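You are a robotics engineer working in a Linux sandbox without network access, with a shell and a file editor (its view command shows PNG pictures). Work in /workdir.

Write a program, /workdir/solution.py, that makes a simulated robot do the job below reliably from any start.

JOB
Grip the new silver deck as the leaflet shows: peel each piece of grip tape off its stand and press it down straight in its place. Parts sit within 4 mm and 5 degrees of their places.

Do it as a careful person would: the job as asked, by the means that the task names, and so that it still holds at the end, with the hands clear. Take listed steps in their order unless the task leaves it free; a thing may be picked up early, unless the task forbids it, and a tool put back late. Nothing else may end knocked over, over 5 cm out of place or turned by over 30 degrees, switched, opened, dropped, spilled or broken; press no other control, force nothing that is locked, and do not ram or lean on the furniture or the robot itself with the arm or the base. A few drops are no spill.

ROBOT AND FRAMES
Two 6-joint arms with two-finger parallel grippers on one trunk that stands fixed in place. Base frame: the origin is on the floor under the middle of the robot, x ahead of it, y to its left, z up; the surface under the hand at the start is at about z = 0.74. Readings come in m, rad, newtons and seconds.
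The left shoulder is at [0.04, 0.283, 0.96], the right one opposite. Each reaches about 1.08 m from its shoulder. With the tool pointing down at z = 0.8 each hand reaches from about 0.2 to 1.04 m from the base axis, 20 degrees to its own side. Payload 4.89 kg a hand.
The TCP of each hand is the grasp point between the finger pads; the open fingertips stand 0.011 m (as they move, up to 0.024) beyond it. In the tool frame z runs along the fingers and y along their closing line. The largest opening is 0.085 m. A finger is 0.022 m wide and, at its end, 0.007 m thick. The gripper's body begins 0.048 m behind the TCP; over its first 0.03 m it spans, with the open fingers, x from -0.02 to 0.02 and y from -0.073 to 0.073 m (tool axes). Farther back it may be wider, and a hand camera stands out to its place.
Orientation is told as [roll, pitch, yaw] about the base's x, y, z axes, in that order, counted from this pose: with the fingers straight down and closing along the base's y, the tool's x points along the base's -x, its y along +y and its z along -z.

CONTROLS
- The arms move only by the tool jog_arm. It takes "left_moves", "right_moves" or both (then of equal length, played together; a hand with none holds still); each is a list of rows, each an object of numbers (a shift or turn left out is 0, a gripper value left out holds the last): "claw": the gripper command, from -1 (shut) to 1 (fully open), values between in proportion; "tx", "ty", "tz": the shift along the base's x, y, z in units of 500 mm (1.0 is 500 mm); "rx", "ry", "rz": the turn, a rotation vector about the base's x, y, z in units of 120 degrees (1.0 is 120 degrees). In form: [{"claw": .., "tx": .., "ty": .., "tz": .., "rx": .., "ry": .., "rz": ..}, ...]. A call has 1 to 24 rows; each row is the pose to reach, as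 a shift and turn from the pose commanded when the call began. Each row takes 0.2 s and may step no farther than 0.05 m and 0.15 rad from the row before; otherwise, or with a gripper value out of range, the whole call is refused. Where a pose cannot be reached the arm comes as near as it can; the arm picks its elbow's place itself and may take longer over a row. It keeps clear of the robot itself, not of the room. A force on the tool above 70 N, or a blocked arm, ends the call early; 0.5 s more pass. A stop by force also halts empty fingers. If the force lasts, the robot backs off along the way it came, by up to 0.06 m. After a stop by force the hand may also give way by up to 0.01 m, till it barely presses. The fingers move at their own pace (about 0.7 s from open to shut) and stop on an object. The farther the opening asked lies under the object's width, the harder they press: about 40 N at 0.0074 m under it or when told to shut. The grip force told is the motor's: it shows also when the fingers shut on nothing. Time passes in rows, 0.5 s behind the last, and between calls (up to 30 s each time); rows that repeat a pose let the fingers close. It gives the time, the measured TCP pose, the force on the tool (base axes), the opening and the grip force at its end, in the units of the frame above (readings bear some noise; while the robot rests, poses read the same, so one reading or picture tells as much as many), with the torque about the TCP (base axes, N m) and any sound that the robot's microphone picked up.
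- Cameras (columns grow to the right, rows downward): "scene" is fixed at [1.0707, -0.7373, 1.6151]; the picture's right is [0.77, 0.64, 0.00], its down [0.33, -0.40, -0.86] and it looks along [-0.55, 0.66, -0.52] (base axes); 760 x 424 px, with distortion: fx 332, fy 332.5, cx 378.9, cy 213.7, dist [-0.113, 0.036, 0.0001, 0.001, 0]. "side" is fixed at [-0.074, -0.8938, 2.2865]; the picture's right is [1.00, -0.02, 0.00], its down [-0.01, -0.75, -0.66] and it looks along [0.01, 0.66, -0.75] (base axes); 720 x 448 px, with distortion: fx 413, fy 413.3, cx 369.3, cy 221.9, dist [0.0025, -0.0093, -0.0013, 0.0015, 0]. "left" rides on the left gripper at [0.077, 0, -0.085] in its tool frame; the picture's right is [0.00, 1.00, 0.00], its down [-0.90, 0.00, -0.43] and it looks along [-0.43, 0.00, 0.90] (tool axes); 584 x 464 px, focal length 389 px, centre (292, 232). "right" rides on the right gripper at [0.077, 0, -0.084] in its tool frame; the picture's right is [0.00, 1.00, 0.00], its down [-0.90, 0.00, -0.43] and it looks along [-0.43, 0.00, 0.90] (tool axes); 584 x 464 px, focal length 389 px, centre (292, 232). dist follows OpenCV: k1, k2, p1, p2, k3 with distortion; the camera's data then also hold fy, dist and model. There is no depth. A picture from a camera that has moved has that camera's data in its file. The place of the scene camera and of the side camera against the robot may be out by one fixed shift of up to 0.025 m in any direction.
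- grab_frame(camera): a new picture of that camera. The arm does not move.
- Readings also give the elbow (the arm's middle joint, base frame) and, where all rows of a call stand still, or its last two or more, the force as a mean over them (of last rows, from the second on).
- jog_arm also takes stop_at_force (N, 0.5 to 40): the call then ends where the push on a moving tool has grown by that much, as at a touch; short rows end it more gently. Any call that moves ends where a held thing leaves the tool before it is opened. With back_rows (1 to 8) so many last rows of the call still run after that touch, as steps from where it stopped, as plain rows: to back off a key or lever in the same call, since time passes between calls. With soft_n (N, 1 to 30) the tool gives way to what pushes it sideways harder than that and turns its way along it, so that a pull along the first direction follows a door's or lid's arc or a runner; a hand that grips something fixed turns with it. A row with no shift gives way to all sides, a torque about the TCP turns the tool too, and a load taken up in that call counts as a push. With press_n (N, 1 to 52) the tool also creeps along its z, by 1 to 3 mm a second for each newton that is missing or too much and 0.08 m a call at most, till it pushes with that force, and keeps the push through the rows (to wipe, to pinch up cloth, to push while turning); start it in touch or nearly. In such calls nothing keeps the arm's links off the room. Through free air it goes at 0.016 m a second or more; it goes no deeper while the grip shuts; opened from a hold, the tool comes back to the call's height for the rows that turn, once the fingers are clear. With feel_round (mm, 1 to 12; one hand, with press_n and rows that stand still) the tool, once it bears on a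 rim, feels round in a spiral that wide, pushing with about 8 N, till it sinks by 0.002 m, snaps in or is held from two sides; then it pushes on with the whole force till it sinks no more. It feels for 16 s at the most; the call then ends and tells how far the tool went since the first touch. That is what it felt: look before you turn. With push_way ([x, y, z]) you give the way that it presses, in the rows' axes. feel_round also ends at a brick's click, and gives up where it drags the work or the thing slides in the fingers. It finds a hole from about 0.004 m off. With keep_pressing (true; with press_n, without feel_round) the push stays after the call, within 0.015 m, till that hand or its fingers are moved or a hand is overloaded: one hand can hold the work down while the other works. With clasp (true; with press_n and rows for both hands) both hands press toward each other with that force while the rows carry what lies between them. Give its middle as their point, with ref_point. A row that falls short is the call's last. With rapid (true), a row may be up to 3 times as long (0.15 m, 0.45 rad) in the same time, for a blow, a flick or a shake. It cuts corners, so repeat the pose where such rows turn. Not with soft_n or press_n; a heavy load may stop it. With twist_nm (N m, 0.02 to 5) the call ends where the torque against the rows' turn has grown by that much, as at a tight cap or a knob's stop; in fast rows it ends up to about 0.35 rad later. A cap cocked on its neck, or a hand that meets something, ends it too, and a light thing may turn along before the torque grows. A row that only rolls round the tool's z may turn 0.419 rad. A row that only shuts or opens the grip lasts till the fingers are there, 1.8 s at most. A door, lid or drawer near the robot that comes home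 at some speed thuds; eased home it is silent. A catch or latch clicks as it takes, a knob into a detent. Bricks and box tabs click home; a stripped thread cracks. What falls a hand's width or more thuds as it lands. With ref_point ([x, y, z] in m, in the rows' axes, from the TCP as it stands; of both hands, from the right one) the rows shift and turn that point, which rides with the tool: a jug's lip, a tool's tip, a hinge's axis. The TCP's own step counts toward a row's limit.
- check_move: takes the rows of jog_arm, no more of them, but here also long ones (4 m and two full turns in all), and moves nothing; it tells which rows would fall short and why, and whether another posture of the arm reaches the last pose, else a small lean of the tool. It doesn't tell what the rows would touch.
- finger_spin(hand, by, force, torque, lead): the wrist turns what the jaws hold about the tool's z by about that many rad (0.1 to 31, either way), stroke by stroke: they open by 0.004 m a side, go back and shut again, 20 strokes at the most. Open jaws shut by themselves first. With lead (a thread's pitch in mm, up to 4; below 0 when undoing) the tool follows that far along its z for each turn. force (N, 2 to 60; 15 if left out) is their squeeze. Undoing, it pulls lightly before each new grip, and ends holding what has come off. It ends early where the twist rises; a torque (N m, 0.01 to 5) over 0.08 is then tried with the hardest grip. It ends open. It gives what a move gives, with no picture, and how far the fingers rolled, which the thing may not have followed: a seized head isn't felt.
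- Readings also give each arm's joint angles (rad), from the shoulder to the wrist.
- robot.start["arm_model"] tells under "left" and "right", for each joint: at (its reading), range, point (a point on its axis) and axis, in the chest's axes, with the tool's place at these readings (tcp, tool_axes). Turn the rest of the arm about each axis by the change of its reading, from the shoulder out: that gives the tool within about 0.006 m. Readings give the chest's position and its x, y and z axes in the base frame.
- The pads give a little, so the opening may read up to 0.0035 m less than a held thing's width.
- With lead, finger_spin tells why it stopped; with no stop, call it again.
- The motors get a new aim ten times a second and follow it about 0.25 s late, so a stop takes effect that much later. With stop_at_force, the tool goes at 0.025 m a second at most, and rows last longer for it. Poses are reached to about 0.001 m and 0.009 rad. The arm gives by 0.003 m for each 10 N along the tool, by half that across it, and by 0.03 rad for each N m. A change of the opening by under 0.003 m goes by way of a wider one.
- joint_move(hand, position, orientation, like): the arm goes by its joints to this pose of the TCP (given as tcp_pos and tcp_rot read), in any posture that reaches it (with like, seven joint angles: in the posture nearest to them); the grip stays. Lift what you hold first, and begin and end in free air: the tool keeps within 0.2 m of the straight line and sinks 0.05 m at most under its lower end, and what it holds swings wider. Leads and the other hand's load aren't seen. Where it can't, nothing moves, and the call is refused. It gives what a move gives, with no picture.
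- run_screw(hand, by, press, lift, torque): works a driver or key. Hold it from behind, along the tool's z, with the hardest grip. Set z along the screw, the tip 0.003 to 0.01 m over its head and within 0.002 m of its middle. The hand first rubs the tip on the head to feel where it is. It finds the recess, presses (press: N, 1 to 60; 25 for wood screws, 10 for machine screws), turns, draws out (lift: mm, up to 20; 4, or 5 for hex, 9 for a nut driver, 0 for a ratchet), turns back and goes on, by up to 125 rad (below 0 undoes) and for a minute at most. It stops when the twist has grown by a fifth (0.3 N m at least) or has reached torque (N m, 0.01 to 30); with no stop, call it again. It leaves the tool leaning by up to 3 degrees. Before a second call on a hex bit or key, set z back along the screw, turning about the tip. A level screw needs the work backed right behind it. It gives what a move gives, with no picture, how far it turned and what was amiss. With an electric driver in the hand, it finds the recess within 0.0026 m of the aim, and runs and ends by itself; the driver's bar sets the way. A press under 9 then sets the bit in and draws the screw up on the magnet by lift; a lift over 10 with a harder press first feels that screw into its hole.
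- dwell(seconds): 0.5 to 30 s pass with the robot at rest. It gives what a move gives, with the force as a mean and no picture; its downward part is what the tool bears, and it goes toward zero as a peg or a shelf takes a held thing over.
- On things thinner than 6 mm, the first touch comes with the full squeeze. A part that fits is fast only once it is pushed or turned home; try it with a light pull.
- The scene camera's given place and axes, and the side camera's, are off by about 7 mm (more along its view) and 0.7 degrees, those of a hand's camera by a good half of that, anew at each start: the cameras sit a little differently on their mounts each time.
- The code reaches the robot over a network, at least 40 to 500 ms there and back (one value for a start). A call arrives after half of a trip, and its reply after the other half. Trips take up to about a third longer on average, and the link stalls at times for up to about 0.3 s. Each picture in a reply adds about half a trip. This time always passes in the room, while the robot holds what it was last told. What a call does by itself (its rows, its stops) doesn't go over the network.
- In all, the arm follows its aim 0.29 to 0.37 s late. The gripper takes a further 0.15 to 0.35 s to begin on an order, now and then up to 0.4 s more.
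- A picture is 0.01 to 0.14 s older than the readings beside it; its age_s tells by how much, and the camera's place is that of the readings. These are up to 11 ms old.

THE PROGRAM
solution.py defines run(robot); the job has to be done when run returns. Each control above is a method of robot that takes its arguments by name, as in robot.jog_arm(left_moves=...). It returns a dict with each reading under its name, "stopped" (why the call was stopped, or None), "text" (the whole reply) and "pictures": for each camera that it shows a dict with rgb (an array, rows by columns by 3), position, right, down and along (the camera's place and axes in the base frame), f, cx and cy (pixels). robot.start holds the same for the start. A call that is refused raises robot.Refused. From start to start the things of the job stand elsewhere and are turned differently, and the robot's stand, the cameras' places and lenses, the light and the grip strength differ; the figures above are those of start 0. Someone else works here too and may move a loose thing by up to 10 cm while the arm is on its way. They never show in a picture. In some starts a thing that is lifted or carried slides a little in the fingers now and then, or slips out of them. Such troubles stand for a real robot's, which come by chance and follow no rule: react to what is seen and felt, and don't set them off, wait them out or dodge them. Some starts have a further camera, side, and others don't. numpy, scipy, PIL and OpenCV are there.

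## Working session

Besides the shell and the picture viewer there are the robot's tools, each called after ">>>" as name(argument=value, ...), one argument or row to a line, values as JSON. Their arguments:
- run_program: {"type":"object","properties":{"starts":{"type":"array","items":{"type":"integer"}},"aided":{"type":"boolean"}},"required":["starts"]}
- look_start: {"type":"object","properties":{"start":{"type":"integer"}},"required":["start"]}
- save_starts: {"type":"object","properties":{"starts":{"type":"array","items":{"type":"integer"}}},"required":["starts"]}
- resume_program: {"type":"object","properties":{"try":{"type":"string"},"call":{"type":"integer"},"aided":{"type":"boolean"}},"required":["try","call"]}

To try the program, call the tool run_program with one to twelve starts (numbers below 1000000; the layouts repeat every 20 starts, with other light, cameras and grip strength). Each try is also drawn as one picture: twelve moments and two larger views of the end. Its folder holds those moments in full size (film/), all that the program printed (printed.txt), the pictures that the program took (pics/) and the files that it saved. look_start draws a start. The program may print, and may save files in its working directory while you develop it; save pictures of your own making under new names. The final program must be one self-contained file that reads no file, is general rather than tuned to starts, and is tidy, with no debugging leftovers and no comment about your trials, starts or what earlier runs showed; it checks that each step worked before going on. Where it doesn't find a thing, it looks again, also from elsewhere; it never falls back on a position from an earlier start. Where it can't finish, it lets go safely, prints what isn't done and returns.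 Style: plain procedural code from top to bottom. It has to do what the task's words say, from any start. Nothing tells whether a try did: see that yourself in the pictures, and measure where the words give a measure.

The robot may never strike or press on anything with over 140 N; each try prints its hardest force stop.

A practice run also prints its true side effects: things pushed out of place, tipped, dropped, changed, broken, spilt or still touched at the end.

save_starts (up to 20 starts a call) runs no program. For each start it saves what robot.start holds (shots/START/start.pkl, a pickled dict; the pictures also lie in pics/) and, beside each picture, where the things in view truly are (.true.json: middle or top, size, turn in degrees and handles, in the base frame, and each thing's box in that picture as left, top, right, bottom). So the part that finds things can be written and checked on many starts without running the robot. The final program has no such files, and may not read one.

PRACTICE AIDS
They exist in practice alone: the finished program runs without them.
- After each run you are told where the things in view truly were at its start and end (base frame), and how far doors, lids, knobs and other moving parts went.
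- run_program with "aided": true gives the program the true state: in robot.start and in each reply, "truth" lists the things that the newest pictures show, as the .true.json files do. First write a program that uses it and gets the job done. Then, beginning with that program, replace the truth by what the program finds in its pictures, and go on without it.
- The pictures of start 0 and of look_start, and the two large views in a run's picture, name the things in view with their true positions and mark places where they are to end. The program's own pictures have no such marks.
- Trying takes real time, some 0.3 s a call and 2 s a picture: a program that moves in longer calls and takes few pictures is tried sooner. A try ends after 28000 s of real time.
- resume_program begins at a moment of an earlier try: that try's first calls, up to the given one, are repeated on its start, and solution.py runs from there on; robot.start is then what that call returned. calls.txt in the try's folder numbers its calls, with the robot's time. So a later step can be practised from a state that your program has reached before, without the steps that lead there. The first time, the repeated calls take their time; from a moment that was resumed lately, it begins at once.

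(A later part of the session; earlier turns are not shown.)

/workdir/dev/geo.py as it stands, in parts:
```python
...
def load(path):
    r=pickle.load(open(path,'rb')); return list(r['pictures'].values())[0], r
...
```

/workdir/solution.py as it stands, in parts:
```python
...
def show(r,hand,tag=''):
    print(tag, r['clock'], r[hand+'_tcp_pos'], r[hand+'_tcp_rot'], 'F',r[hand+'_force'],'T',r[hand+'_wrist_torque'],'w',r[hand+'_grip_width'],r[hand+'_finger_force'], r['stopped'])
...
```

```bash
mkdir -p /workdir/src; cd /workdir; cat > src/a_head.py <<'EOF'
"""Lay the nine pieces of grip tape on the scooter deck, in the leaflet's order.

The hand cameras find the deck and the pieces by their outlines. Each piece is
pinched by the end that overhangs its stand, peeled off, laid far end first,
measured, laid anew if it is off, let go and pressed down all over.
"""
import cv2
import numpy as np
from scipy.optimize import least_squares
from scipy.spatial.transform import Rotation

MM = 0.001
UP = np.array([0.0, 0.0, 1.0])
HANDS = ("left", "right")

# The kit, in mm. x runs across the deck and y toward its rear; the deck's own
# origin is the middle of the edge between its two prongs.
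DECK_HALF = [(19, 0), (19, 90), (29, 90), (33, 84), (36, 61), (50.8, 25), (50.8, -412), (40, -453)]
OUTLINES = {
    "near strip": [(12.5, -39), (-12.5, -39), (-12.5, -19), (0.4, 17), (3.5, 39), (12.5, 39)],
    "far strip": [(-12.5, 39), (-3.5, 39), (-0.4, 17), (12.5, -19), (12.5, -39), (-12.5, -39)],
    "heel piece": [(-47, 30), (47, 30), (47, -16.2), (0, -30), (-47, -16.2)],
    "chevron": [(-47, 30), (0, 16.2), (47, 30), (47, -16.2), (0, -30), (-47, -16.2)],
    "toe piece": [(-47, 30), (0, 16.2), (47, 30), (47, -30), (-47, -30)],
}
STAND_HEIGHT = 32.6 * MM
OVERHANG = 33.5 * MM

# The leaflet's steps: colour, shape and the place of the piece's middle on the deck.
STEPS = [
    ("black", "near strip", (-35, 40)),
    ("black", "far strip", (35, 40)),
    ("blue", "heel piece", (0, -36)),
    ("black", "chevron", (0, -86.5)),
    ("blue", "chevron", (0, -137)),
    ("red", "chevron", (0, -187.5)),
    ("blue", "chevron", (0, -238)),
    ("black", "chevron", (0, -288.5)),
    ("blue", "toe piece", (0, -339)),
]

# How a shape is held: its free end, its length from there, and the hand's bearing.
STRIP_HOLD = {"length": 78 * MM, "heading": -90, "skew": 25, "side": -1}
WIDE_HOLD = {"tab": (-47, 2), "length": 94 * MM, "heading": 0, "skew": 0, "side": 1}
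HOLDS = {
    "near strip": {"tab": (8, 39), **STRIP_HOLD},
    "far strip": {"tab": (-8, 39), **STRIP_HOLD},
    "heel piece": WIDE_HOLD,
    "chevron": WIDE_HOLD,
    "toe piece": WIDE_HOLD,
}

# The gripper. A finger is two hulls of (back from the tip, outward, half width), in mm.
TIP = 24 * MM
FINGER_HULLS = [
    [(0, 0, 11), (0, 7.5, 11), (37, 0, 11), (37, 12, 11)],
    [(36, -1, 14), (36, 14, 14), (43, 28, 14), (87, 55, 20), (87, -42, 20)],
]
TOOL_DOWN = np.diag([-1.0, 1.0, -1.0])
FAST, STEADY, SLOW = 40 * MM, 15 * MM, 5 * MM  # travel in one row


class Trouble(Exception):
    """The job cannot go on."""


# ---------------------------------------------------------------- plane geometry

def turned(yaw):
    """The matrix of a turn in the plane."""
    return np.array([[np.cos(yaw), -np.sin(yaw)], [np.sin(yaw), np.cos(yaw)]])


def chain(frame, pose):
    """A pose (x, y, yaw) given within a frame, as seen from outside it."""
    return np.append(frame[:2] + turned(frame[2]) @ pose[:2], frame[2] + pose[2])


def within(frame, pose):
    """A pose as seen from within a frame."""
    return np.append((pose[:2] - frame[:2]) @ turned(frame[2]), pose[2] - frame[2])


def spot(frame, xy_mm, z):
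    """The point at xy_mm within a frame, at height z."""
    return np.append(frame[:2] + turned(frame[2]) @ xy_mm * MM, z)


def edge_points(corners_mm):
    """Points every 3 mm along a clockwise line of corners, and their outward normals."""
    corners = np.array(corners_mm) * MM
    points, normals = [], []
    for a, b in zip(corners, corners[1:]):
        length = np.linalg.norm(b - a)
        count = max(2, int(length / (3 * MM)))
        points += [a + (b - a) * k / (count + 1) for k in range(1, count + 1)]
        normals += [np.array([a[1] - b[1], b[0] - a[0]]) / length] * count
    return np.array(points), np.array(normals)


def from_tab(shape, points):
    """How far points of a piece lie from its free end."""
    hold = HOLDS[shape]
    return (points[:, :2] - np.array(hold["tab"]) * MM) @ turned(np.radians(hold["heading"]))[:, 0]


def deck_model():
    """The deck's edges. A model's heights count from the deck's top; its normals point to the bright side."""
    points, normals = edge_points([(-x, y) for x, y in DECK_HALF[::-1]] + DECK_HALF)
    return {"points": np.column_stack([points, np.zeros(len(points))]), "normals": -normals}


def piece_model(shape, on_stand):
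    """A piece's edges, as it lies on its stand (where the free end droops) or on the deck."""
    points, normals = edge_points(OUTLINES[shape] + OUTLINES[shape][:1])
    heights = np.full(len(points), 0.8 * MM)
    if on_stand:
        overhang = np.clip(1 - from_tab(shape, points) / OVERHANG, 0, 1)
        heights = STAND_HEIGHT - 0.4 * MM - 2 * MM * overhang ** 1.5
    return {"shape": shape, "points": np.column_stack([points, heights]), "normals": normals}


def part_of(thing, keep):
    """The same thing with some of its edge points only."""
    return {**thing, "points": thing["points"][keep], "normals": thing["normals"][keep]}


def in_room(points, pose, level):
    """A model's points in the base frame."""
    return np.column_stack([points[:, :2] @ turned(pose[2]).T + pose[:2], points[:, 2] + level])

EOF
cat > src/b_arms.py <<'EOF'

# ---------------------------------------------------------------- moving the arms

def tool_axes(heading, slope, skew=0, side=1):
    """Tool axes for fingers that point along a heading, sloping down, one above the other (degrees).

    skew swings the tool about its closing line; side 1 puts the camera to the heading's left.
    """
    level_axes = np.array([[0, 0, 1], [side, 0, 0], [0, side, 0]])
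    return Rotation.from_euler("ZYZ", [heading, slope, skew], degrees=True).as_matrix() @ level_axes


def read_pose(reply, hand):
    """The measured place of the shut fingertips, and the tool's axes."""
    axes = Rotation.from_euler("xyz", reply[hand + "_tcp_rot"]).as_matrix() @ TOOL_DOWN
    return np.array(reply[hand + "_tcp_pos"]) + TIP * axes[:, 2], axes


def turn_between(axes, new_axes):
    """The rotation vector that takes axes to new_axes."""
    return Rotation.from_matrix(new_axes @ axes.T).as_rotvec()


def move(job, hand, path, opening=None, **stops):
    """Take the fingertips through (tip, axes, pace) waypoints. Tells whether they got through."""
    arm = job["arms"][hand]
    poses, tip, axes = [], arm["tip"], arm["axes"]
    for goal, goal_axes, pace in path:
        turn = turn_between(axes, goal_axes)
        count = int(np.ceil(max(0.5, np.linalg.norm(goal - tip) / pace, np.linalg.norm(turn) / 0.14)))
        for share in np.arange(1, count + 1) / count:
            poses.append((tip + share * (goal - tip), Rotation.from_rotvec(share * turn).as_matrix() @ axes))
        tip, axes = goal, goal_axes
    claw = {} if opening is None else {"claw": 2 * opening / 0.085 - 1}
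    while poses:
        rows = []
        for tip, axes in poses[:24]:
            shift = (tip - arm["tip"] - TIP * (axes[:, 2] - arm["axes"][:, 2])) / 0.5
            values = np.append(shift, turn_between(arm["axes"], axes) / np.radians(120))
            if np.abs(values).max() > 1:
                break
            rows.append({**dict(zip(("tx", "ty", "tz", "rx", "ry", "rz"), values.tolist())), **claw})
        reply = job["reply"] = job["robot"].jog_arm(**{hand + "_moves": rows}, **stops)
        aim, aim_axes = poses[len(rows) - 1]
        poses = poses[len(rows):]
        tip, axes = read_pose(reply, hand)
        loaded = np.linalg.norm(reply[hand + "_force"]) > 3
        astray = np.linalg.norm(tip - aim) > 4 * MM or np.linalg.norm(turn_between(aim_axes, axes)) > 0.04
        if reply["stopped"] or (astray and not loaded):
            arm["tip"], arm["axes"] = tip, axes
            return False
        # Rows count from the commanded pose; in free air the readings keep the reckoning of it true.
        trust = 0.0 if loaded else 0.3
        arm["tip"] = aim + trust * (tip - aim)
        arm["axes"] = Rotation.from_rotvec(trust * turn_between(aim_axes, axes)).as_matrix() @ aim_axes
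    return True


def set_fingers(job, hand, opening):
    """Open or shut the fingers where the hand stands; gives the opening they reach."""
    arm = job["arms"][hand]
    move(job, hand, [(arm["tip"], arm["axes"], SLOW)], opening)
    return job["reply"][hand + "_grip_width"]


def rise(job, hand, height):
    """The waypoint straight above the hand, at no less than this height."""
    arm = job["arms"][hand]
    return np.append(arm["tip"][:2], max(height, arm["tip"][2])), arm["axes"], FAST


def park(job, hand):
    """Lift the hand over the tallest things on the table and draw it back to its own side."""
    arm = job["arms"][hand]
    rest = np.array([0.5, 0.5 if hand == "left" else -0.5, job["level"] + 0.28])
    if np.linalg.norm(arm["tip"] - rest) > 0.02:
        drawn_back = np.array([min(arm["tip"][0], 0.65), arm["tip"][1], rest[2]])
        move(job, hand, [rise(job, hand, job["level"] + 0.14), (drawn_back, arm["axes"], FAST),
                         (rest, TOOL_DOWN, FAST)])


def stretch(hand, tip, axes):
    """How far the arm must stretch for a pose, as a share of its reach."""
    shoulder = np.array([0.06, 0.42 if hand == "left" else -0.42, 0.96])
    return np.linalg.norm(tip - 0.266 * axes[:, 2] - shoulder) / 0.92

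EOF
cat > src/c_eyes.py <<'EOF'

# ---------------------------------------------------------------- seeing

def project(view, mount, points):
    """Pixels of points. mount is how the camera sits against its given pose: a shift and a turn."""
    seen = (points - view["position"]) @ view["axes"] - mount[:3]
    seen = seen @ Rotation.from_rotvec(mount[3:]).as_matrix()
    return view["f"] * seen[..., :2] / np.maximum(seen[..., 2:], 0.01) + view["centre"]


def sample(image, pixels):
    """The image's values at a grid of pixels; 0 outside it."""
    pixels = np.clip(pixels, -9, 9999).astype(np.float32)
    return cv2.remap(image, pixels[..., 0], pixels[..., 1], cv2.INTER_LINEAR)


def look(job, hand):
    """A picture from a hand's camera, with a mask of what the fingers leave free."""
    picture = job["robot"].grab_frame(camera=hand)["pictures"][hand]
    rgb = np.asarray(picture["rgb"], np.float32)
    camera_axes = np.column_stack([picture[name] for name in ("right", "down", "along")])
    view = {
        "hand": hand,
        "position": np.array(picture["position"]),
        "axes": Rotation.from_matrix(camera_axes).as_matrix(),
        "f": picture["f"],
        "centre": np.array([picture["cx"], picture["cy"]]) - 0.5,
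        "rgb": rgb,
        "light": cv2.GaussianBlur(np.log(rgb[..., 1] + 20), (0, 0), 0.7),  # all tapes are dark in green
    }
    tip, axes = read_pose(job["reply"], hand)
    half_gap = job["reply"][hand + "_grip_width"] / 2
    drawn_in = np.interp(half_gap, [0.0125, 0.025, 0.035, 0.0425], [0, 0.003, 0.008, 0.013])
    free = np.zeros(rgb.shape[:2], np.uint8)
    free[1:-1, 1:-1] = 1
    for hull in np.array(FINGER_HULLS[0]) * MM, np.array(FINGER_HULLS[1]) * MM:
        for side in (-1, 1):
            corners = np.array([(x, side * (half_gap + out), -drawn_in - back)
                                for back, out, half in hull for x in (-half, half)])
            pixels = project(view, job["mounts"][hand], tip + corners @ axes.T)
            cv2.fillConvexPoly(free, cv2.convexHull(pixels.astype(np.int32)), 0)
    view["free"] = cv2.erode(free, np.ones((21, 21), np.uint8))
    return view


def visible(job, view, thing):
    """Which of a thing's edge points the picture should show."""
    pixels = project(view, job["mounts"][view["hand"]], in_room(thing["points"], thing["pose"], job["level"]))
    return sample(view["free"], pixels[None])[0] > 0


def search(job, view, thing, reach, turns, most=1):
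    """The best matches of a thing's outline within reach of its pose, as (score, pose); 1 is a perfect score."""
    middle = thing["points"][:, :2].mean(axis=0)
    spokes = thing["points"][:, :2] - middle
    centre = chain(thing["pose"], np.append(middle, 0))
    span, rim = int(reach / MM), int(np.linalg.norm(spokes, axis=1).max() / MM) + 2
    line = np.arange(-span - rim, span + rim + 1) * MM
    height = job["level"] + np.median(thing["points"][:, 2])
    grid = np.stack(np.broadcast_arrays(centre[0] + line[:, None], centre[1] + line, height), axis=-1)
    pixels = project(view, job["mounts"][view["hand"]], grid)
    along_x, along_y = np.gradient(cv2.GaussianBlur(sample(view["light"], pixels), (0, 0), 0.8))
    weight = sample(view["free"], pixels) / (np.hypot(along_x, along_y) + 0.02) / len(spokes)
    along_x, along_y = along_x * weight, along_y * weight

    size = 2 * span + 1
    yaws = centre[2] + np.radians(turns)
    scores = np.zeros((len(yaws), size, size), np.float32)
    for score, yaw in zip(scores, yaws):
        cells = np.rint(spokes @ turned(yaw).T / MM).astype(int) + rim
        for (i, j), (nx, ny) in zip(cells, (thing["normals"] @ turned(yaw).T).tolist()):
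            score += nx * along_x[i:i + size, j:j + size] + ny * along_y[i:i + size, j:j + size]
    matches = []
    for _ in range(most):
        k, i, j = np.unravel_index(np.argmax(scores), scores.shape)
        found = np.array([centre[0] + (i - span) * MM, centre[1] + (j - span) * MM, yaws[k]])
        matches.append((float(scores[k, i, j]), chain(found, np.append(-middle, 0))))
        scores[:, max(0, i - 40):i + 40, max(0, j - 40):j + 40] = 0
    return matches


def trace_edges(job, view, thing, reach):
    """The picture's edges within reach (pixels) of a thing's outline: model points, pixels, edge normals."""
    shown = part_of(thing, visible(job, view, thing))
    if not len(shown["points"]):
        return np.zeros((0, 3)), np.zeros((0, 2)), np.zeros((0, 2))
    mount = job["mounts"][view["hand"]]
    points = in_room(shown["points"], thing["pose"], job["level"])
    normals = np.pad(shown["normals"] @ turned(thing["pose"][2]).T, ((0, 0), (0, 1)))
    pixels = project(view, mount, points)
    along = project(view, mount, points + MM * np.cross(UP, normals)) - pixels
    along /= np.linalg.norm(along, axis=1, keepdims=True) + 1e-9
    across = along[:, ::-1] * [-1, 1]
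    steps = np.arange(-reach - 1, reach + 1.1, 0.5)
    profiles = np.mean([sample(view["light"], (pixels + aside * along)[:, None] + across[:, None] * steps[:, None])
                        for aside in (-1.5, 0, 1.5)], axis=0)
    slopes = profiles[:, 2:] - profiles[:, :-2]
    best = np.argmax(slopes[:, 1:-1], axis=1) + 1
    before, peak, after = (slopes[np.arange(len(best)), best + k] for k in (-1, 0, 1))
    offsets = steps[best + 1] + 0.25 * np.clip((before - after) / (before - 2 * peak + after - 1e-9), -1, 1)
    clear = (peak > 0.06) & (peak >= np.maximum(before, after))
    return shown["points"][clear], (pixels + across * offsets[:, None])[clear], across[clear]


def misfit(view, mount, level, pose, edges):
    """How many pixels traced edges lie from a model at this pose."""
    points, pixels, across = edges
    return np.sum((project(view, mount, in_room(points, pose, level)) - pixels) * across, axis=1)


def agreement(job, view, thing):
    """The share of a thing's visible outline that the picture shows where it should be."""
    edges = trace_edges(job, view, thing, 2)
    return len(edges[0]) / max(12, visible(job, view, thing).sum())


def refine(job, view, thing):
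    """The pose, close to the thing's own, at which its outline fits the picture best."""
    mount, pose = job["mounts"][view["hand"]], thing["pose"]
    unit = np.array([MM, MM, np.radians(1)])
    for reach in (4, 2):
        edges = trace_edges(job, view, {**thing, "pose": pose}, reach)
        fit = least_squares(
            lambda change: np.append(misfit(view, mount, job["level"], pose + change * unit, edges), 0.2 * change),
            np.zeros(3), loss="cauchy", f_scale=reach / 4)
        pose = pose + fit.x * unit
    return pose


def locate(job, view, thing, reach, swing):
    """Find a thing within reach and swing (degrees) of its pose; None if the picture does not show it there."""
    rough = search(job, view, thing, reach, np.arange(-swing, swing + 1, 2))[0][1]
    found = {**thing, "pose": refine(job, view, {**thing, "pose": rough})}
    return found["pose"] if agreement(job, view, found) > 0.6 else None


def colour_of(job, view, piece):
    """Whether the inside of a piece is black, blue or red."""
    inside = in_room(piece["points"] * [0.4, 0.4, 1], piece["pose"], job["level"])
    pixels = project(view, job["mounts"][view["hand"]], inside)
    red, green, blue = np.median(sample(view["rgb"], pixels[None])[0], axis=0) + 10
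    if red > 1.6 * max(green, blue):
        return "red"
    return "blue" if blue > 1.45 * max(red, green) else "black"


def adjust(job, sightings, things):
    """Fit the things' poses, the deck's height and the cameras' mounts to (view, thing, edges) sightings."""
    unit = np.concatenate([[MM], np.tile([MM] * 3 + [np.radians(0.1)] * 3, 2),
                           np.tile([MM, MM, np.radians(1)], len(things))])
    first = np.concatenate([[job["level"]], *(job["mounts"][hand] for hand in HANDS),
                            *(thing["pose"] for thing in things)])

    def unpack(change):
        values = first + change * unit
        return values[0], dict(zip(HANDS, values[1:13].reshape(2, 6))), values[13:].reshape(-1, 3)

    def misfits(change):
        level, mounts, poses = unpack(change)
        return np.concatenate([misfit(view, mounts[view["hand"]], level, poses[index], edges)
                               for view, index, edges in sightings] + [0.05 * change])

    change = least_squares(misfits, np.zeros(len(unit)), loss="soft_l1", max_nfev=12).x
    change = least_squares(misfits, change, loss="cauchy", f_scale=0.5, max_nfev=12).x
    job["level"], job["mounts"], poses = unpack(change)
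    for thing, pose in zip(things, poses):
        thing["pose"] = pose

EOF
cat > src/d_survey.py <<'EOF'

# ---------------------------------------------------------------- finding the kit

def take_view(job, hand, tip, axes):
    """Go to a pose in free air and take a picture from there."""
    move(job, hand, [(tip, axes, FAST)] * 2)
    return look(job, hand)


def find_deck(job):
    """Look over the table, from one place after another, for the deck's pronged rear end."""
    deck = job["deck"]
    rear = part_of(deck, deck["points"][:, 1] > -70 * MM)
    for hand, x, y in [("left", 0.64, 0.22), ("left", 0.76, 0.32), ("left", 0.74, 0.08), ("left", 0.5, 0.25),
                       ("right", 0.64, -0.1)]:
        park(job, HANDS[hand == "left"])
        move(job, hand, [rise(job, hand, job["level"] + 0.3)])
        view = take_view(job, hand, np.array([x, y, job["level"] + 0.33]), TOOL_DOWN)
        rear["pose"] = np.array([x + 0.16, y, 0.0])
        score, rear["pose"] = search(job, view, rear, 0.25, np.arange(-40, 41, 2))[0]
        if score > 0.35:
            deck["pose"] = refine(job, view, rear)
            deck["pose"] = refine(job, view, deck)
            return True
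    return False


def find_pieces(job, views):
    """The pieces that lie on stands beside the deck, each with its pose and colour."""
    deck_pose = job["deck"]["pose"]
    matches = []
    for view in views:
        beneath = np.append(view["position"][:2] + [0.1, 0], deck_pose[2])
        for shape in OUTLINES:
            model = {**piece_model(shape, on_stand=True), "pose": beneath}
            matches += [(score, view, {**model, "pose": pose})
                        for score, pose in search(job, view, model, 0.33, np.arange(-6, 7, 3), most=6)]
    pieces = []
    for score, view, piece in sorted(matches, key=lambda match: -match[0]):
        beside_deck = 0.09 < -within(deck_pose, piece["pose"])[0] < 0.3
        apart = all(np.linalg.norm((piece["pose"] - other["pose"])[:2]) > 0.06 for other in pieces)
        if score > 0.6 and beside_deck and apart:
            pieces.append({**piece, "colour": colour_of(job, view, piece)})
    return pieces


def survey_once(job):
    """View the kit from several sides with each hand; this also shows how the cameras sit on their mounts."""
    deck = job["deck"]
    yaw = np.degrees(deck["pose"][2])
    stations = {
        "left": [((-160, 10), 0.3, (90, 90, 0, 1)), ((-130, 190), 0.2, (-90, 60, 15, -1)),
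                 ((-100, -30), 0.17, (0, 85, 0, 1)), ((-215, -30), 0.17, (0, 48, 0, 1))],
        "right": [((-160, -410), 0.3, (90, 90, 0, 1)), ((-170, -500), 0.22, (90, 60, -15, 1)),
                  ((-130, -290), 0.2, (0, 80, 0, 1)), ((-215, -340), 0.17, (0, 48, 0, 1))],
    }
    views = {}
    for hand in HANDS:
        park(job, HANDS[hand == "left"])
        views[hand] = [take_view(job, hand, spot(deck["pose"], xy, job["level"] + height),
                                 tool_axes(yaw + heading, *bearing))
                       for xy, height, (heading, *bearing) in stations[hand]]
    job["pieces"] = find_pieces(job, [views[hand][0] for hand in HANDS])
    things = [deck] + job["pieces"]
    all_views = views["left"] + views["right"]

    sightings = []
    for view in all_views:
        for index, thing in enumerate(things):
            shown = part_of(thing, visible(job, view, thing))
            if len(shown["points"]) >= min(60, 0.8 * len(thing["points"])):
                pose = locate(job, view, shown, 22 * MM, 2)
                if pose is not None:
                    sightings.append((view, index, trace_edges(job, view, {**thing, "pose": pose}, 4)))
    if not sightings:
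        return False
    adjust(job, sightings, things)
    for reach in (4, 2):
        adjust(job, [(view, index, trace_edges(job, view, thing, reach))
                     for view in all_views for index, thing in enumerate(things)], things)
    shares = [np.average([agreement(job, view, thing) for thing in things],
                         weights=[visible(job, view, thing).sum() + 1e-6 for thing in things]) for view in all_views]
    print("SHARES", np.round(shares, 2))
    return min(shares) > 0.55


def survey(job):
    """Find the deck and the pieces afresh, until all the views agree on where they are."""
    for _ in range(3):
        if find_deck(job) and survey_once(job):
            return
        job["mounts"] = {hand: np.zeros(6) for hand in HANDS}
        job["level"] = FIRST_LEVEL
    raise Trouble("the deck was not found")

EOF
sed -i 's/^OVERHANG = 33.5 \* MM/OVERHANG = 33.5 * MM\nFIRST_LEVEL = 0.74 + 40 * MM  # the deck'"'"'s top, 40 mm over the table, until it is measured/' src/a_head.py
cat > src/t_survey.py <<'EOF'

def run(robot):
    import time
    np.set_printoptions(precision=2, suppress=True, linewidth=200)
    job = {"robot": robot, "reply": robot.start, "level": FIRST_LEVEL, "deck": deck_model(), "pieces": [],
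           "mounts": {hand: np.zeros(6) for hand in HANDS},
           "arms": {hand: dict(zip(("tip", "axes"), read_pose(robot.start, hand))) for hand in HANDS}}
    t=time.process_time()
    try:
        survey(job)
    except Trouble as e:
        print(e)
    print('cpu',time.process_time()-t,'clock',job['reply']['clock'])
    print('level',job['level']*1000,{h:(m*np.array([1000]*3+[57.3]*3)) for h,m in job['mounts'].items()})
    print('deck',job['deck']['pose']*[1000,1000,57.3])
    for p in sorted(job['pieces'],key=lambda p:-p['pose'][1]): print(p['colour'],p['shape'],within(job['deck']['pose'],p['pose'])*[1000,1000,57.3])
EOF
cat src/a_head.py src/b_arms.py src/c_eyes.py src/d_survey.py src/t_survey.py > solution.py
python3 - <<'EOF'
import sys; sys.path.insert(0,'/workdir'); sys.path.insert(0,'/workdir/dev')
import solution as S, lib, numpy as np
for a in [(0,25,0,1),(-90,45,25,-1),(90,60,-15,1),(30,70,10,1)]:
    print(np.abs(S.tool_axes(*a)-lib.axes(np.radians(a[0]),*a[1:])).max())
print(S.tool_axes(90,90,0,1).round(3))
EOF
```

```text
1.1102230246251565e-16
2.220446049250313e-16
3.3306690738754696e-16
2.220446049250313e-16
[[-1.  0.  0.]
 [ 0.  1.  0.]
 [ 0.  0. -1.]]
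```

>>> run_program(
  starts=[0,3,11,17,18,24],
  aided=true,
)

```text
start 0: the program ran to its end; ended at 42 s after 21 calls; force stops 0; side effects: none; picture: runs/015_start0/film.png
truly, at the start (base frame, m): black grip tape strip middle [0.572, 0.367, 0.812], turned -90.0 degrees; black grip tape strip middle [0.57, 0.272, 0.812], turned -90.0 degrees; blue grip tape heel piece middle [0.571, -0.112, 0.811], turned -90.0 degrees; black grip tape chevron middle [0.571, 0.173, 0.811], turned -90.0 degrees; blue grip tape chevron middle [0.571, -0.297, 0.811], turned -90.0 degrees; red grip tape chevron middle [0.571, -0.015, 0.811], turned -90.0 degrees; blue grip tape chevron middle [0.571, -0.391, 0.811], turned -90.0 degrees; black grip tape chevron middle [0.571, -0.203, 0.811], turned -90.0 degrees; blue grip tape toe piece middle [0.571, 0.079, 0.811], turned -90.0 degrees; grease pot middle [0.826, -0.555, 0.762], turned -100.0 degrees; threadlock dropper middle [0.926, -0.56, 0.779], turned 90.0 degrees; grip tape kit board middle [0.666, -0.02, 0.776], turned -90.0 degrees
truly, at the end (base frame, m): black grip tape strip middle [0.572, 0.367, 0.812], turned -90.0 degrees; black grip tape strip middle [0.57, 0.272, 0.812], turned -90.0 degrees; blue grip tape heel piece middle [0.571, -0.112, 0.811], turned -90.0 degrees; black grip tape chevron middle [0.571, 0.173, 0.811], turned -90.0 degrees; blue grip tape chevron middle [0.571, -0.297, 0.811], turned -90.0 degrees; red grip tape chevron middle [0.571, -0.015, 0.811], turned -90.0 degrees; blue grip tape chevron middle [0.571, -0.391, 0.811], turned -90.0 degrees; black grip tape chevron middle [0.571, -0.203, 0.811], turned -90.0 degrees; blue grip tape toe piece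 middle [0.571, 0.079, 0.811], turned -90.0 degrees; grip tape kit board middle [0.666, -0.02, 0.776], turned -90.0 degrees; new silver scooter deck middle [0.751, -0.041, 0.856], turned -90.0 degrees; white axle bolt pack middle [0.646, 0.65, 0.751], turned -86.0 degrees
SHARES [0.99 0.93 0.98 0.94 0.96 0.9  0.99 0.95]
cpu 27.201213018 clock 41.0
level 779.9057106559316 {'left': array([ 2.86,  0.24, -3.75, -0.14,  0.59, -0.02]), 'right': array([-1.73,  0.04, -6.6 ,  0.03, -0.47,  0.24])}
deck [751.12 192.22   0.02]
black near strip [-182.06  174.07   -0.05]
black far strip [-177.09   79.13   -0.09]
black chevron [-179.64  -21.85    0.06]
blue toe piece [-179.62 -115.56    0.1 ]
red chevron [-179.81 -209.24    0.01]
blue heel piece [-179.56 -303.17    0.09]
black chevron [-179.5  -397.27    0.06]
blue chevron [-179.42 -491.37    0.08]
blue chevron [-179.51 -585.55   -0.01]

start 3: the program ran to its end; ended at 45 s after 21 calls; force stops 0; side effects: none; picture: runs/015_start3/film.png
truly, at the start (base frame, m): black grip tape strip middle [0.722, 0.467, 0.812], turned -90.0 degrees; black grip tape strip middle [0.72, 0.372, 0.812], turned -90.0 degrees; blue grip tape heel piece middle [0.721, -0.012, 0.811], turned -90.0 degrees; black grip tape chevron middle [0.721, 0.272, 0.811], turned -90.0 degrees; blue grip tape chevron middle [0.721, -0.198, 0.811], turned -90.0 degrees; red grip tape chevron middle [0.721, 0.084, 0.811], turned -90.0 degrees; blue grip tape chevron middle [0.721, -0.292, 0.811], turned -90.0 degrees; black grip tape chevron middle [0.721, -0.104, 0.811], turned -90.0 degrees; blue grip tape toe piece middle [0.721, 0.179, 0.811], turned -90.0 degrees; grip tape kit board middle [0.816, 0.08, 0.776], turned -90.0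 degrees
truly, at the end (base frame, m): black grip tape strip middle [0.722, 0.467, 0.812], turned -90.0 degrees; black grip tape strip middle [0.72, 0.372, 0.812], turned -90.0 degrees; blue grip tape heel piece middle [0.721, -0.012, 0.811], turned -90.0 degrees; black grip tape chevron middle [0.721, 0.272, 0.811], turned -90.0 degrees; blue grip tape chevron middle [0.721, -0.198, 0.811], turned -90.0 degrees; red grip tape chevron middle [0.721, 0.084, 0.811], turned -90.0 degrees; blue grip tape chevron middle [0.721, -0.292, 0.811], turned -90.0 degrees; black grip tape chevron middle [0.721, -0.104, 0.811], turned -90.0 degrees; blue grip tape toe piece middle [0.721, 0.179, 0.811], turned -90.0 degrees; grip tape kit board middle [0.816, 0.08, 0.776], turned -90.0 degrees; new silver scooter deck middle [0.901, 0.059, 0.856], turned -90.0 degrees
SHARES [0.99 0.92 0.94 0.83 0.93 0.85 0.98 0.83]
cpu 27.252921339 clock 43.8
level 779.8923312410843 {'left': array([ 2.94, -0.6 ,  4.83,  0.23,  0.18,  0.67]), 'right': array([ 5.18, -1.87, -5.11, -0.04, -0.38,  0.23])}
deck [900.85 292.52  -0.15]
black near strip [-182.01  173.06   -0.24]
black far strip [-177.07   78.55   -0.2 ]
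black chevron [-179.53  -22.77    0.18]
blue toe piece [-179.54 -116.51    0.08]
red chevron [-179.69 -210.03    0.06]
blue heel piece [-179.28 -304.58    0.22]
black chevron [-179.29 -398.73    0.09]
blue chevron [-179.39 -492.88   -0.15]
blue chevron [-179.09 -587.35    0.09]

start 11: the program ran to its end; ended at 35 s after 21 calls; force stops 0; side effects: none; picture: runs/015_start11/film.png
truly, at the start (base frame, m): black grip tape strip middle [0.572, 0.267, 0.812], turned -90.0 degrees; black grip tape strip middle [0.57, 0.172, 0.812], turned -90.0 degrees; blue grip tape heel piece middle [0.571, -0.212, 0.811], turned -90.0 degrees; black grip tape chevron middle [0.571, 0.072, 0.811], turned -90.0 degrees; blue grip tape chevron middle [0.571, -0.398, 0.811], turned -90.0 degrees; red grip tape chevron middle [0.571, -0.116, 0.811], turned -90.0 degrees; blue grip tape chevron middle [0.571, -0.492, 0.811], turned -90.0 degrees; black grip tape chevron middle [0.571, -0.304, 0.811], turned -90.0 degrees; blue grip tape toe piece middle [0.571, -0.021, 0.811], turned -90.0 degrees; grip tape kit board middle [0.666, -0.12, 0.776], turned -90.0 degrees; new silver scooter deck middle [0.751, -0.141, 0.856], turned -90.0 degrees; grease pot middle [0.826, -0.655, 0.762], turned -100.0 degrees
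truly, at the end (base frame, m): black grip tape strip middle [0.572, 0.267, 0.812], turned -90.0 degrees; black grip tape strip middle [0.57, 0.172, 0.812], turned -90.0 degrees; blue grip tape heel piece middle [0.571, -0.212, 0.811], turned -90.0 degrees; black grip tape chevron middle [0.571, 0.072, 0.811], turned -90.0 degrees; blue grip tape chevron middle [0.571, -0.398, 0.811], turned -90.0 degrees; red grip tape chevron middle [0.571, -0.116, 0.811], turned -90.0 degrees; blue grip tape chevron middle [0.571, -0.492, 0.811], turned -90.0 degrees; black grip tape chevron middle [0.571, -0.304, 0.811], turned -90.0 degrees; blue grip tape toe piece middle [0.571, -0.021, 0.811], turned -90.0 degrees; grip tape kit board middle [0.666, -0.12, 0.776], turned -90.0 degrees; new silver scooter deck middle [0.751, -0.141, 0.856], turned -90.0 degrees; white axle bolt pack middle [0.646, 0.55, 0.751], turned -86.0 degrees
SHARES [1.   0.94 0.96 0.87 0.93 0.81 0.98 0.83]
cpu 28.991396484000003 clock 34.7
level 779.0985365271443 {'left': array([ 1.07,  2.34,  2.53,  0.1 , -0.05,  0.21]), 'right': array([-3.52, -3.27, -2.52,  0.32, -0.68, -0.15])}
deck [750.56  92.46  -0.1 ]
black near strip [-182.36  173.63   -0.1 ]
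black far strip [-177.42   78.8    -0.09]
black chevron [-179.75  -22.47    0.14]
blue toe piece [-179.7  -116.34    0.22]
red chevron [-179.7  -210.52    0.21]
blue heel piece [-179.38 -304.84    0.15]
black chevron [-179.29 -398.92   -0.04]
blue chevron [-179.06 -492.98    0.1 ]
blue chevron [-179.14 -587.27    0.02]

start 17: the program ran to its end; ended at 39 s after 21 calls; force stops 0; side effects: none; picture: runs/015_start17/film.png
truly, at the start (base frame, m): black grip tape strip middle [0.722, 0.267, 0.812], turned -90.0 degrees; black grip tape strip middle [0.72, 0.172, 0.812], turned -90.0 degrees; blue grip tape heel piece middle [0.721, -0.212, 0.811], turned -90.0 degrees; black grip tape chevron middle [0.721, 0.072, 0.811], turned -90.0 degrees; blue grip tape chevron middle [0.721, -0.398, 0.811], turned -90.0 degrees; red grip tape chevron middle [0.721, -0.116, 0.811], turned -90.0 degrees; blue grip tape chevron middle [0.721, -0.492, 0.811], turned -90.0 degrees; black grip tape chevron middle [0.721, -0.304, 0.811], turned -90.0 degrees; blue grip tape toe piece middle [0.721, -0.021, 0.811], turned -90.0 degrees; grip tape kit board middle [0.816, -0.12, 0.776], turned -90.0 degrees
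truly, at the end (base frame, m): black grip tape strip middle [0.722, 0.267, 0.812], turned -90.0 degrees; black grip tape strip middle [0.72, 0.172, 0.812], turned -90.0 degrees; blue grip tape heel piece middle [0.721, -0.212, 0.811], turned -90.0 degrees; black grip tape chevron middle [0.721, 0.072, 0.811], turned -90.0 degrees; blue grip tape chevron middle [0.721, -0.398, 0.811], turned -90.0 degrees; red grip tape chevron middle [0.721, -0.116, 0.811], turned -90.0 degrees; blue grip tape chevron middle [0.721, -0.492, 0.811], turned -90.0 degrees; black grip tape chevron middle [0.721, -0.304, 0.811], turned -90.0 degrees; blue grip tape toe piece middle [0.721, -0.021, 0.811], turned -90.0 degrees; grip tape kit board middle [0.816, -0.12, 0.776], turned -90.0 degrees; new silver scooter deck middle [0.901, -0.141, 0.856], turned -90.0 degrees; white axle bolt pack middle [0.796, 0.55, 0.751], turned -86.0 degrees
SHARES [1.   0.83 0.97 0.87 0.95 0.88 0.99 0.95]
cpu 28.143062364000002 clock 38.1
level 779.737643932424 {'left': array([ 1.93, -2.72,  2.22, -0.3 , -0.44,  0.33]), 'right': array([ 1.06,  0.73, -4.96, -0.08, -0.01, -0.  ])}
deck [901.03  91.47  -0.12]
black near strip [-181.91  173.56   -0.08]
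black far strip [-176.94   78.94   -0.03]
black chevron [-179.44  -22.19    0.07]
blue toe piece [-179.51 -116.      0.1 ]
red chevron [-179.55 -209.84   -0.05]
blue heel piece [-179.38 -303.56    0.11]
black chevron [-179.3  -397.29    0.06]
blue chevron [-179.27 -491.14    0.01]
blue chevron [-179.26 -585.01   -0.13]

start 18: the program ran to its end; ended at 39 s after 21 calls; force stops 0; side effects: none; picture: runs/015_start18/film.png
truly, at the start (base frame, m): black grip tape strip middle [0.772, 0.367, 0.812], turned -90.0 degrees; black grip tape strip middle [0.77, 0.272, 0.812], turned -90.0 degrees; blue grip tape heel piece middle [0.771, -0.112, 0.811], turned -90.0 degrees; black grip tape chevron middle [0.771, 0.173, 0.811], turned -90.0 degrees; blue grip tape chevron middle [0.771, -0.297, 0.811], turned -90.0 degrees; red grip tape chevron middle [0.771, -0.015, 0.811], turned -90.0 degrees; blue grip tape chevron middle [0.771, -0.391, 0.811], turned -90.0 degrees; black grip tape chevron middle [0.771, -0.203, 0.811], turned -90.0 degrees; blue grip tape toe piece middle [0.771, 0.079, 0.811], turned -90.0 degrees
truly, at the end (base frame, m): black grip tape strip middle [0.772, 0.367, 0.812], turned -90.0 degrees; black grip tape strip middle [0.77, 0.272, 0.812], turned -90.0 degrees; blue grip tape heel piece middle [0.771, -0.112, 0.811], turned -90.0 degrees; black grip tape chevron middle [0.771, 0.173, 0.811], turned -90.0 degrees; blue grip tape chevron middle [0.771, -0.297, 0.811], turned -90.0 degrees; red grip tape chevron middle [0.771, -0.015, 0.811], turned -90.0 degrees; blue grip tape chevron middle [0.771, -0.391, 0.811], turned -90.0 degrees; black grip tape chevron middle [0.771, -0.203, 0.811], turned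 -90.0 degrees; blue grip tape toe piece middle [0.771, 0.079, 0.811], turned -90.0 degrees; grip tape kit board middle [0.866, -0.02, 0.776], turned -90.0 degrees; new silver scooter deck middle [0.951, -0.041, 0.856], turned -90.0 degrees
SHARES [0.99 0.91 0.97 0.94 0.96 0.88 1.   0.96]
cpu 28.142324549 clock 38.6
level 779.624083377777 {'left': array([ 2.79,  1.06, 11.21,  0.03,  0.07, -0.07]), 'right': array([-2.36,  0.11, -2.3 ,  0.38, -0.43,  0.03])}
deck [950.87 192.66   0.13]
black near strip [-182.25  174.26   -0.15]
black far strip [-177.38   79.37    0.01]
black chevron [-179.84  -21.91    0.01]
blue toe piece [-179.92 -115.89    0.01]
red chevron [-180.08 -209.94   -0.04]
blue heel piece [-179.86 -304.21    0.1 ]
black chevron [-179.78 -398.34    0.11]
blue chevron [-179.68 -492.48    0.13]
blue chevron [-179.69 -586.69    0.07]

start 24: the program ran to its end; ended at 34 s after 21 calls; force stops 0; side effects: none; picture: runs/015_start24/film.png
truly, at the start (base frame, m): black grip tape strip middle [0.622, 0.317, 0.812], turned -90.0 degrees; black grip tape strip middle [0.62, 0.222, 0.812], turned -90.0 degrees; blue grip tape heel piece middle [0.621, -0.162, 0.811], turned -90.0 degrees; black grip tape chevron middle [0.621, 0.122, 0.811], turned -90.0 degrees; blue grip tape chevron middle [0.621, -0.348, 0.811], turned -90.0 degrees; red grip tape chevron middle [0.621, -0.066, 0.811], turned -90.0 degrees; blue grip tape chevron middle [0.621, -0.442, 0.811], turned -90.0 degrees; black grip tape chevron middle [0.621, -0.254, 0.811], turned -90.0 degrees; blue grip tape toe piece middle [0.621, 0.029, 0.811], turned -90.0 degrees; new silver scooter deck middle [0.801, -0.091, 0.856], turned -90.0 degrees; grip tape kit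 board middle [0.716, -0.07, 0.776], turned -90.0 degrees; grease pot middle [0.876, -0.605, 0.762], turned -100.0 degrees
truly, at the end (base frame, m): black grip tape strip middle [0.622, 0.317, 0.812], turned -90.0 degrees; black grip tape strip middle [0.62, 0.222, 0.812], turned -90.0 degrees; blue grip tape heel piece middle [0.621, -0.162, 0.811], turned -90.0 degrees; black grip tape chevron middle [0.621, 0.122, 0.811], turned -90.0 degrees; blue grip tape chevron middle [0.621, -0.348, 0.811], turned -90.0 degrees; red grip tape chevron middle [0.621, -0.066, 0.811], turned -90.0 degrees; blue grip tape chevron middle [0.621, -0.442, 0.811], turned -90.0 degrees; black grip tape chevron middle [0.621, -0.254, 0.811], turned -90.0 degrees; blue grip tape toe piece middle [0.621, 0.029, 0.811], turned -90.0 degrees; grip tape kit board middle [0.716, -0.07, 0.776], turned -90.0 degrees; new silver scooter deck middle [0.801, -0.091, 0.856], turned -90.0 degrees; white axle bolt pack middle [0.696, 0.6, 0.751], turned -86.0 degrees
SHARES [0.98 0.92 0.94 0.88 0.93 0.88 0.97 0.86]
cpu 28.756040797999997 clock 34.0
level 779.1731084112369 {'left': array([ 0.82, -0.16, -3.83, -0.35,  0.09, -0.11]), 'right': array([-0.82, -0.65,  1.89,  0.44,  0.12, -0.36])}
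deck [800.46 142.51   0.08]
black near strip [-182.14  173.63   -0.3 ]
black far strip [-177.27   79.19    0.11]
black chevron [-179.66  -22.03   -0.03]
blue toe piece [-179.71 -115.92   -0.01]
red chevron [-179.78 -209.97   -0.07]
blue heel piece [-179.54 -304.37    0.05]
black chevron [-179.43 -398.61    0.04]
blue chevron [-179.37 -492.75    0.11]
blue chevron [-179.43 -587.07   -0.  ]
```

```bash
cd /workdir; for d in $(ls -d runs/* | tail -6); do echo $d $(stat -c %y $d/solution.py $d/printed.txt | cut -c12-19); cat $d/printed.txt; done
```

```text
runs/015_start0 17:50:04 17:51:34
SHARES [0.99 0.93 0.98 0.94 0.96 0.9  0.99 0.95]
cpu 27.201213018 clock 41.0
level 779.9057106559316 {'left': array([ 2.86,  0.24, -3.75, -0.14,  0.59, -0.02]), 'right': array([-1.73,  0.04, -6.6 ,  0.03, -0.47,  0.24])}
deck [751.12 192.22   0.02]
black near strip [-182.06  174.07   -0.05]
black far strip [-177.09   79.13   -0.09]
black chevron [-179.64  -21.85    0.06]
blue toe piece [-179.62 -115.56    0.1 ]
red chevron [-179.81 -209.24    0.01]
blue heel piece [-179.56 -303.17    0.09]
black chevron [-179.5  -397.27    0.06]
blue chevron [-179.42 -491.37    0.08]
blue chevron [-179.51 -585.55   -0.01]
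runs/015_start11 17:50:06 17:51:44
SHARES [1.   0.94 0.96 0.87 0.93 0.81 0.98 0.83]
cpu 28.991396484000003 clock 34.7
level 779.0985365271443 {'left': array([ 1.07,  2.34,  2.53,  0.1 , -0.05,  0.21]), 'right': array([-3.52, -3.27, -2.52,  0.32, -0.68, -0.15])}
deck [750.56  92.46  -0.1 ]
black near strip [-182.36  173.63   -0.1 ]
black far strip [-177.42   78.8    -0.09]
black chevron [-179.75  -22.47    0.14]
blue toe piece [-179.7  -116.34    0.22]
red chevron [-179.7  -210.52    0.21]
blue heel piece [-179.38 -304.84    0.15]
black chevron [-179.29 -398.92   -0.04]
blue chevron [-179.06 -492.98    0.1 ]
blue chevron [-179.14 -587.27    0.02]
runs/015_start17 17:50:06 17:51:48
SHARES [1.   0.83 0.97 0.87 0.95 0.88 0.99 0.95]
cpu 28.143062364000002 clock 38.1
level 779.737643932424 {'left': array([ 1.93, -2.72,  2.22, -0.3 , -0.44,  0.33]), 'right': array([ 1.06,  0.73, -4.96, -0.08, -0.01, -0.  ])}
deck [901.03  91.47  -0.12]
black near strip [-181.91  173.56   -0.08]
black far strip [-176.94   78.94   -0.03]
black chevron [-179.44  -22.19    0.07]
blue toe piece [-179.51 -116.      0.1 ]
red chevron [-179.55 -209.84   -0.05]
blue heel piece [-179.38 -303.56    0.11]
black chevron [-179.3  -397.29    0.06]
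blue chevron [-179.27 -491.14    0.01]
blue chevron [-179.26 -585.01   -0.13]
runs/015_start18 17:50:06 17:51:50
SHARES [0.99 0.91 0.97 0.94 0.96 0.88 1.   0.96]
cpu 28.142324549 clock 38.6
level 779.624083377777 {'left': array([ 2.79,  1.06, 11.21,  0.03,  0.07, -0.07]), 'right': array([-2.36,  0.11, -2.3 ,  0.38, -0.43,  0.03])}
deck [950.87 192.66   0.13]
black near strip [-182.25  174.26   -0.15]
black far strip [-177.38   79.37    0.01]
black chevron [-179.84  -21.91    0.01]
blue toe piece [-179.92 -115.89    0.01]
red chevron [-180.08 -209.94   -0.04]
blue heel piece [-179.86 -304.21    0.1 ]
black chevron [-179.78 -398.34    0.11]
blue chevron [-179.68 -492.48    0.13]
blue chevron [-179.69 -586.69    0.07]
runs/015_start24 17:50:31 17:51:59
SHARES [0.98 0.92 0.94 0.88 0.93 0.88 0.97 0.86]
cpu 28.756040797999997 clock 34.0
level 779.1731084112369 {'left': array([ 0.82, -0.16, -3.83, -0.35,  0.09, -0.11]), 'right': array([-0.82, -0.65,  1.89,  0.44,  0.12, -0.36])}
deck [800.46 142.51   0.08]
black near strip [-182.14  173.63   -0.3 ]
black far strip [-177.27   79.19    0.11]
black chevron [-179.66  -22.03   -0.03]
blue toe piece [-179.71 -115.92   -0.01]
red chevron [-179.78 -209.97   -0.07]
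blue heel piece [-179.54 -304.37    0.05]
black chevron [-179.43 -398.61    0.04]
blue chevron [-179.37 -492.75    0.11]
blue chevron [-179.43 -587.07   -0.  ]
runs/015_start3 17:50:33 17:52:00
SHARES [0.99 0.92 0.94 0.83 0.93 0.85 0.98 0.83]
cpu 27.252921339 clock 43.8
level 779.8923312410843 {'left': array([ 2.94, -0.6 ,  4.83,  0.23,  0.18,  0.67]), 'right': array([ 5.18, -1.87, -5.11, -0.04, -0.38,  0.23])}
deck [900.85 292.52  -0.15]
black near strip [-182.01  173.06   -0.24]
black far strip [-177.07   78.55   -0.2 ]
black chevron [-179.53  -22.77    0.18]
blue toe piece [-179.54 -116.51    0.08]
red chevron [-179.69 -210.03    0.06]
blue heel piece [-179.28 -304.58    0.22]
black chevron [-179.29 -398.73    0.09]
blue chevron [-179.39 -492.88   -0.15]
blue chevron [-179.09 -587.35    0.09]
```

```bash
cd /workdir; cat > dev/off.py <<'EOF'
import sys,pickle,json,cv2,numpy as np
sys.path.insert(0,'/workdir')
import solution as S
from scipy.spatial.transform import Rotation as Rot
np.set_printoptions(precision=2,suppress=True,linewidth=200)
U=np.array([1000,1000,57.296])
class Fake:
    def __init__(s,p,h): s.p=p; s.h=h
    def grab_frame(s,camera): return {'pictures':{camera:s.p}}
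sn,cs=np.sin(np.radians(25.5)),np.cos(np.radians(25.5)); MR=np.array([[0,1,0],[-cs,0,-sn],[-sn,0,cs]]).T
def view_of(job,p,hand,w):
    R=Rot.from_matrix(np.stack([p['right'],p['down'],p['along']],1)).as_matrix(); T=R@MR.T; t=np.array(p['position'])-T@np.array([0.0769,0,-0.08465])
    job['reply']={hand+'_tcp_pos':t,hand+'_tcp_rot':Rot.from_matrix(T@S.TOOL_DOWN).as_euler('xyz'),hand+'_grip_width':w}
    job['robot']=Fake(p,hand); v=S.look(job,hand); v['tip']=t+0.024*T[:,2]; v['T']=T; return v
def load_png(path):
    j=json.load(open(path[:-4]+'.json')); j['rgb']=cv2.imread(path)[...,::-1]; return j
def draw(job,v,things,scale=1,label=''):
    im=np.ascontiguousarray(np.clip(255*(v['rgb'][...,::-1]/255.)**0.75*1.05,0,255).astype(np.uint8))
    im=cv2.resize(im,None,fx=scale,fy=scale,interpolation=cv2.INTER_CUBIC)
    for t in things:
        for q in S.project(v,job['mounts'][v['hand']],S.in_room(t['points'],t['pose'],job['level'])):
            if np.abs(q).max()<2000: cv2.circle(im,tuple(np.int32(((q+0.5)*scale-0.5)*16)),12,(0,255,0),-1,cv2.LINE_AA,4)
    cv2.drawContours(im,[c*scale for c in cv2.findContours(v['free'],0,1)[0]],-1,(0,255,255),1)
    im=np.ascontiguousarray(im[::-1,::-1]); cv2.putText(im,label,(10,25),0,0.7,(0,0,255),2); return im
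def sheet(ims,c=3,out='/workdir/tmp/x.png'):
    ims=list(ims)
    while len(ims)%c: ims.append(np.zeros_like(ims[0]))
    cv2.imwrite(out,np.vstack([np.hstack(ims[i:i+c]) for i in range(0,len(ims),c)]))
EOF
cat > tmp/t1.py <<'EOF'
import sys; sys.path.insert(0,'/workdir/dev')
from off import *
job={'level':0.78,'mounts':{'left':np.array([2.86,.24,-3.75,-.14,.59,-.02])/np.array([1000]*3+[57.3]*3),'right':np.zeros(6)},'deck':S.deck_model()}
job['deck']['pose']=np.array([.751,.1922,0])
ims=[]
for f,shape,place,flat,w in [('012_start0/'+n,'chevron',(0,-86.5),30,.001) for n in 'al0.45 al0.3 bl0.3 cl0.3 dl0.3 el0.3'.split()]+[('011_start0/Al0.2l','near strip',(-35,40),32,.001),('011_start0/Aupl','near strip',(-35,40),99,0),('011_start0/Bl0.2l','far strip',(35,40),32,.001),('011_start0/Bupl','far strip',(35,40),99,0)]:
    p=list(pickle.load(open('runs/'+f+'.pkl','rb'))['pictures'].values())[0]
    v=view_of(job,p,'left',w)
    m=S.piece_model(shape,False); goal=S.chain(job['deck']['pose'],np.array([*place,0])*1e-3); m['pose']=goal
    m=S.part_of(m,S.from_tab(shape,m['points'])>S.HOLDS[shape]['length']-flat*1e-3)
    pose=S.locate(job,v,m,0.012,8)
    d=dict(job['deck']); d['pose']=S.refine(job,v,d)
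    print(f,'tip',v['tip']*1000,None if pose is None else S.within(goal,pose)*U, None if pose is None else round(S.agreement(job,v,{**m,'pose':pose}),2),'deck',S.within(goal,S.chain(d['pose'],np.array([*place,0])*1e-3))*U,round(S.agreement(job,v,d),2))
    if pose is not None: m['pose']=pose
    ims.append(draw(job,v,[m,d],1,f))
sheet([ims[i] for i in (1,5,6,7,8,9)])
EOF
python3 tmp/t1.py
```

```text
012_start0/al0.45 tip [729.17 107.37 817.7 ] [ 1.65 -1.92  0.55] 0.9 deck [0.07 0.28 0.05] 0.86
012_start0/al0.3 tip [724.68 107.22 805.73] [ 1.15 -0.41  0.44] 1.0 deck [0.29 0.19 0.02] 0.87
012_start0/bl0.3 tip [724.47 107.41 805.38] [ 1.07 -0.81  0.34] 1.0 deck [0.41 0.07 0.04] 0.86
012_start0/cl0.3 tip [721.47 109.02 805.41] [-1.29 -0.93  1.73] 1.0 deck [0.23 0.09 0.02] 0.99
012_start0/dl0.3 tip [724.82 107.32 805.28] [ 2.31 -0.86 -0.44] 1.0 deck [0.21 0.19 0.01] 0.83
012_start0/el0.3 tip [723.66 107.32 805.08] [ 1.29 -0.87  0.49] 1.0 deck [0.03 0.06 0.06] 0.85
011_start0/Al0.2l tip [724.45 253.79 793.57] [-0.05 -0.95 -0.03] 1.0 deck [-0.88  0.25 -0.02] 0.53
011_start0/Aupl tip [723.45 280.18 853.78] [ 0.9  -0.87  0.53] 1.0 deck [-0.37  0.25 -0.03] 0.9
011_start0/Bl0.2l tip [778.31 254.26 793.67] [ 2.49 -1.83 -6.16] 1.0 deck [-0.69  0.4   0.13] 0.57
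011_start0/Bupl tip [778.11 280.01 854.1 ] [-0.07 -4.67  0.06] 1.0 deck [-0.71  0.29  0.12] 0.91
```

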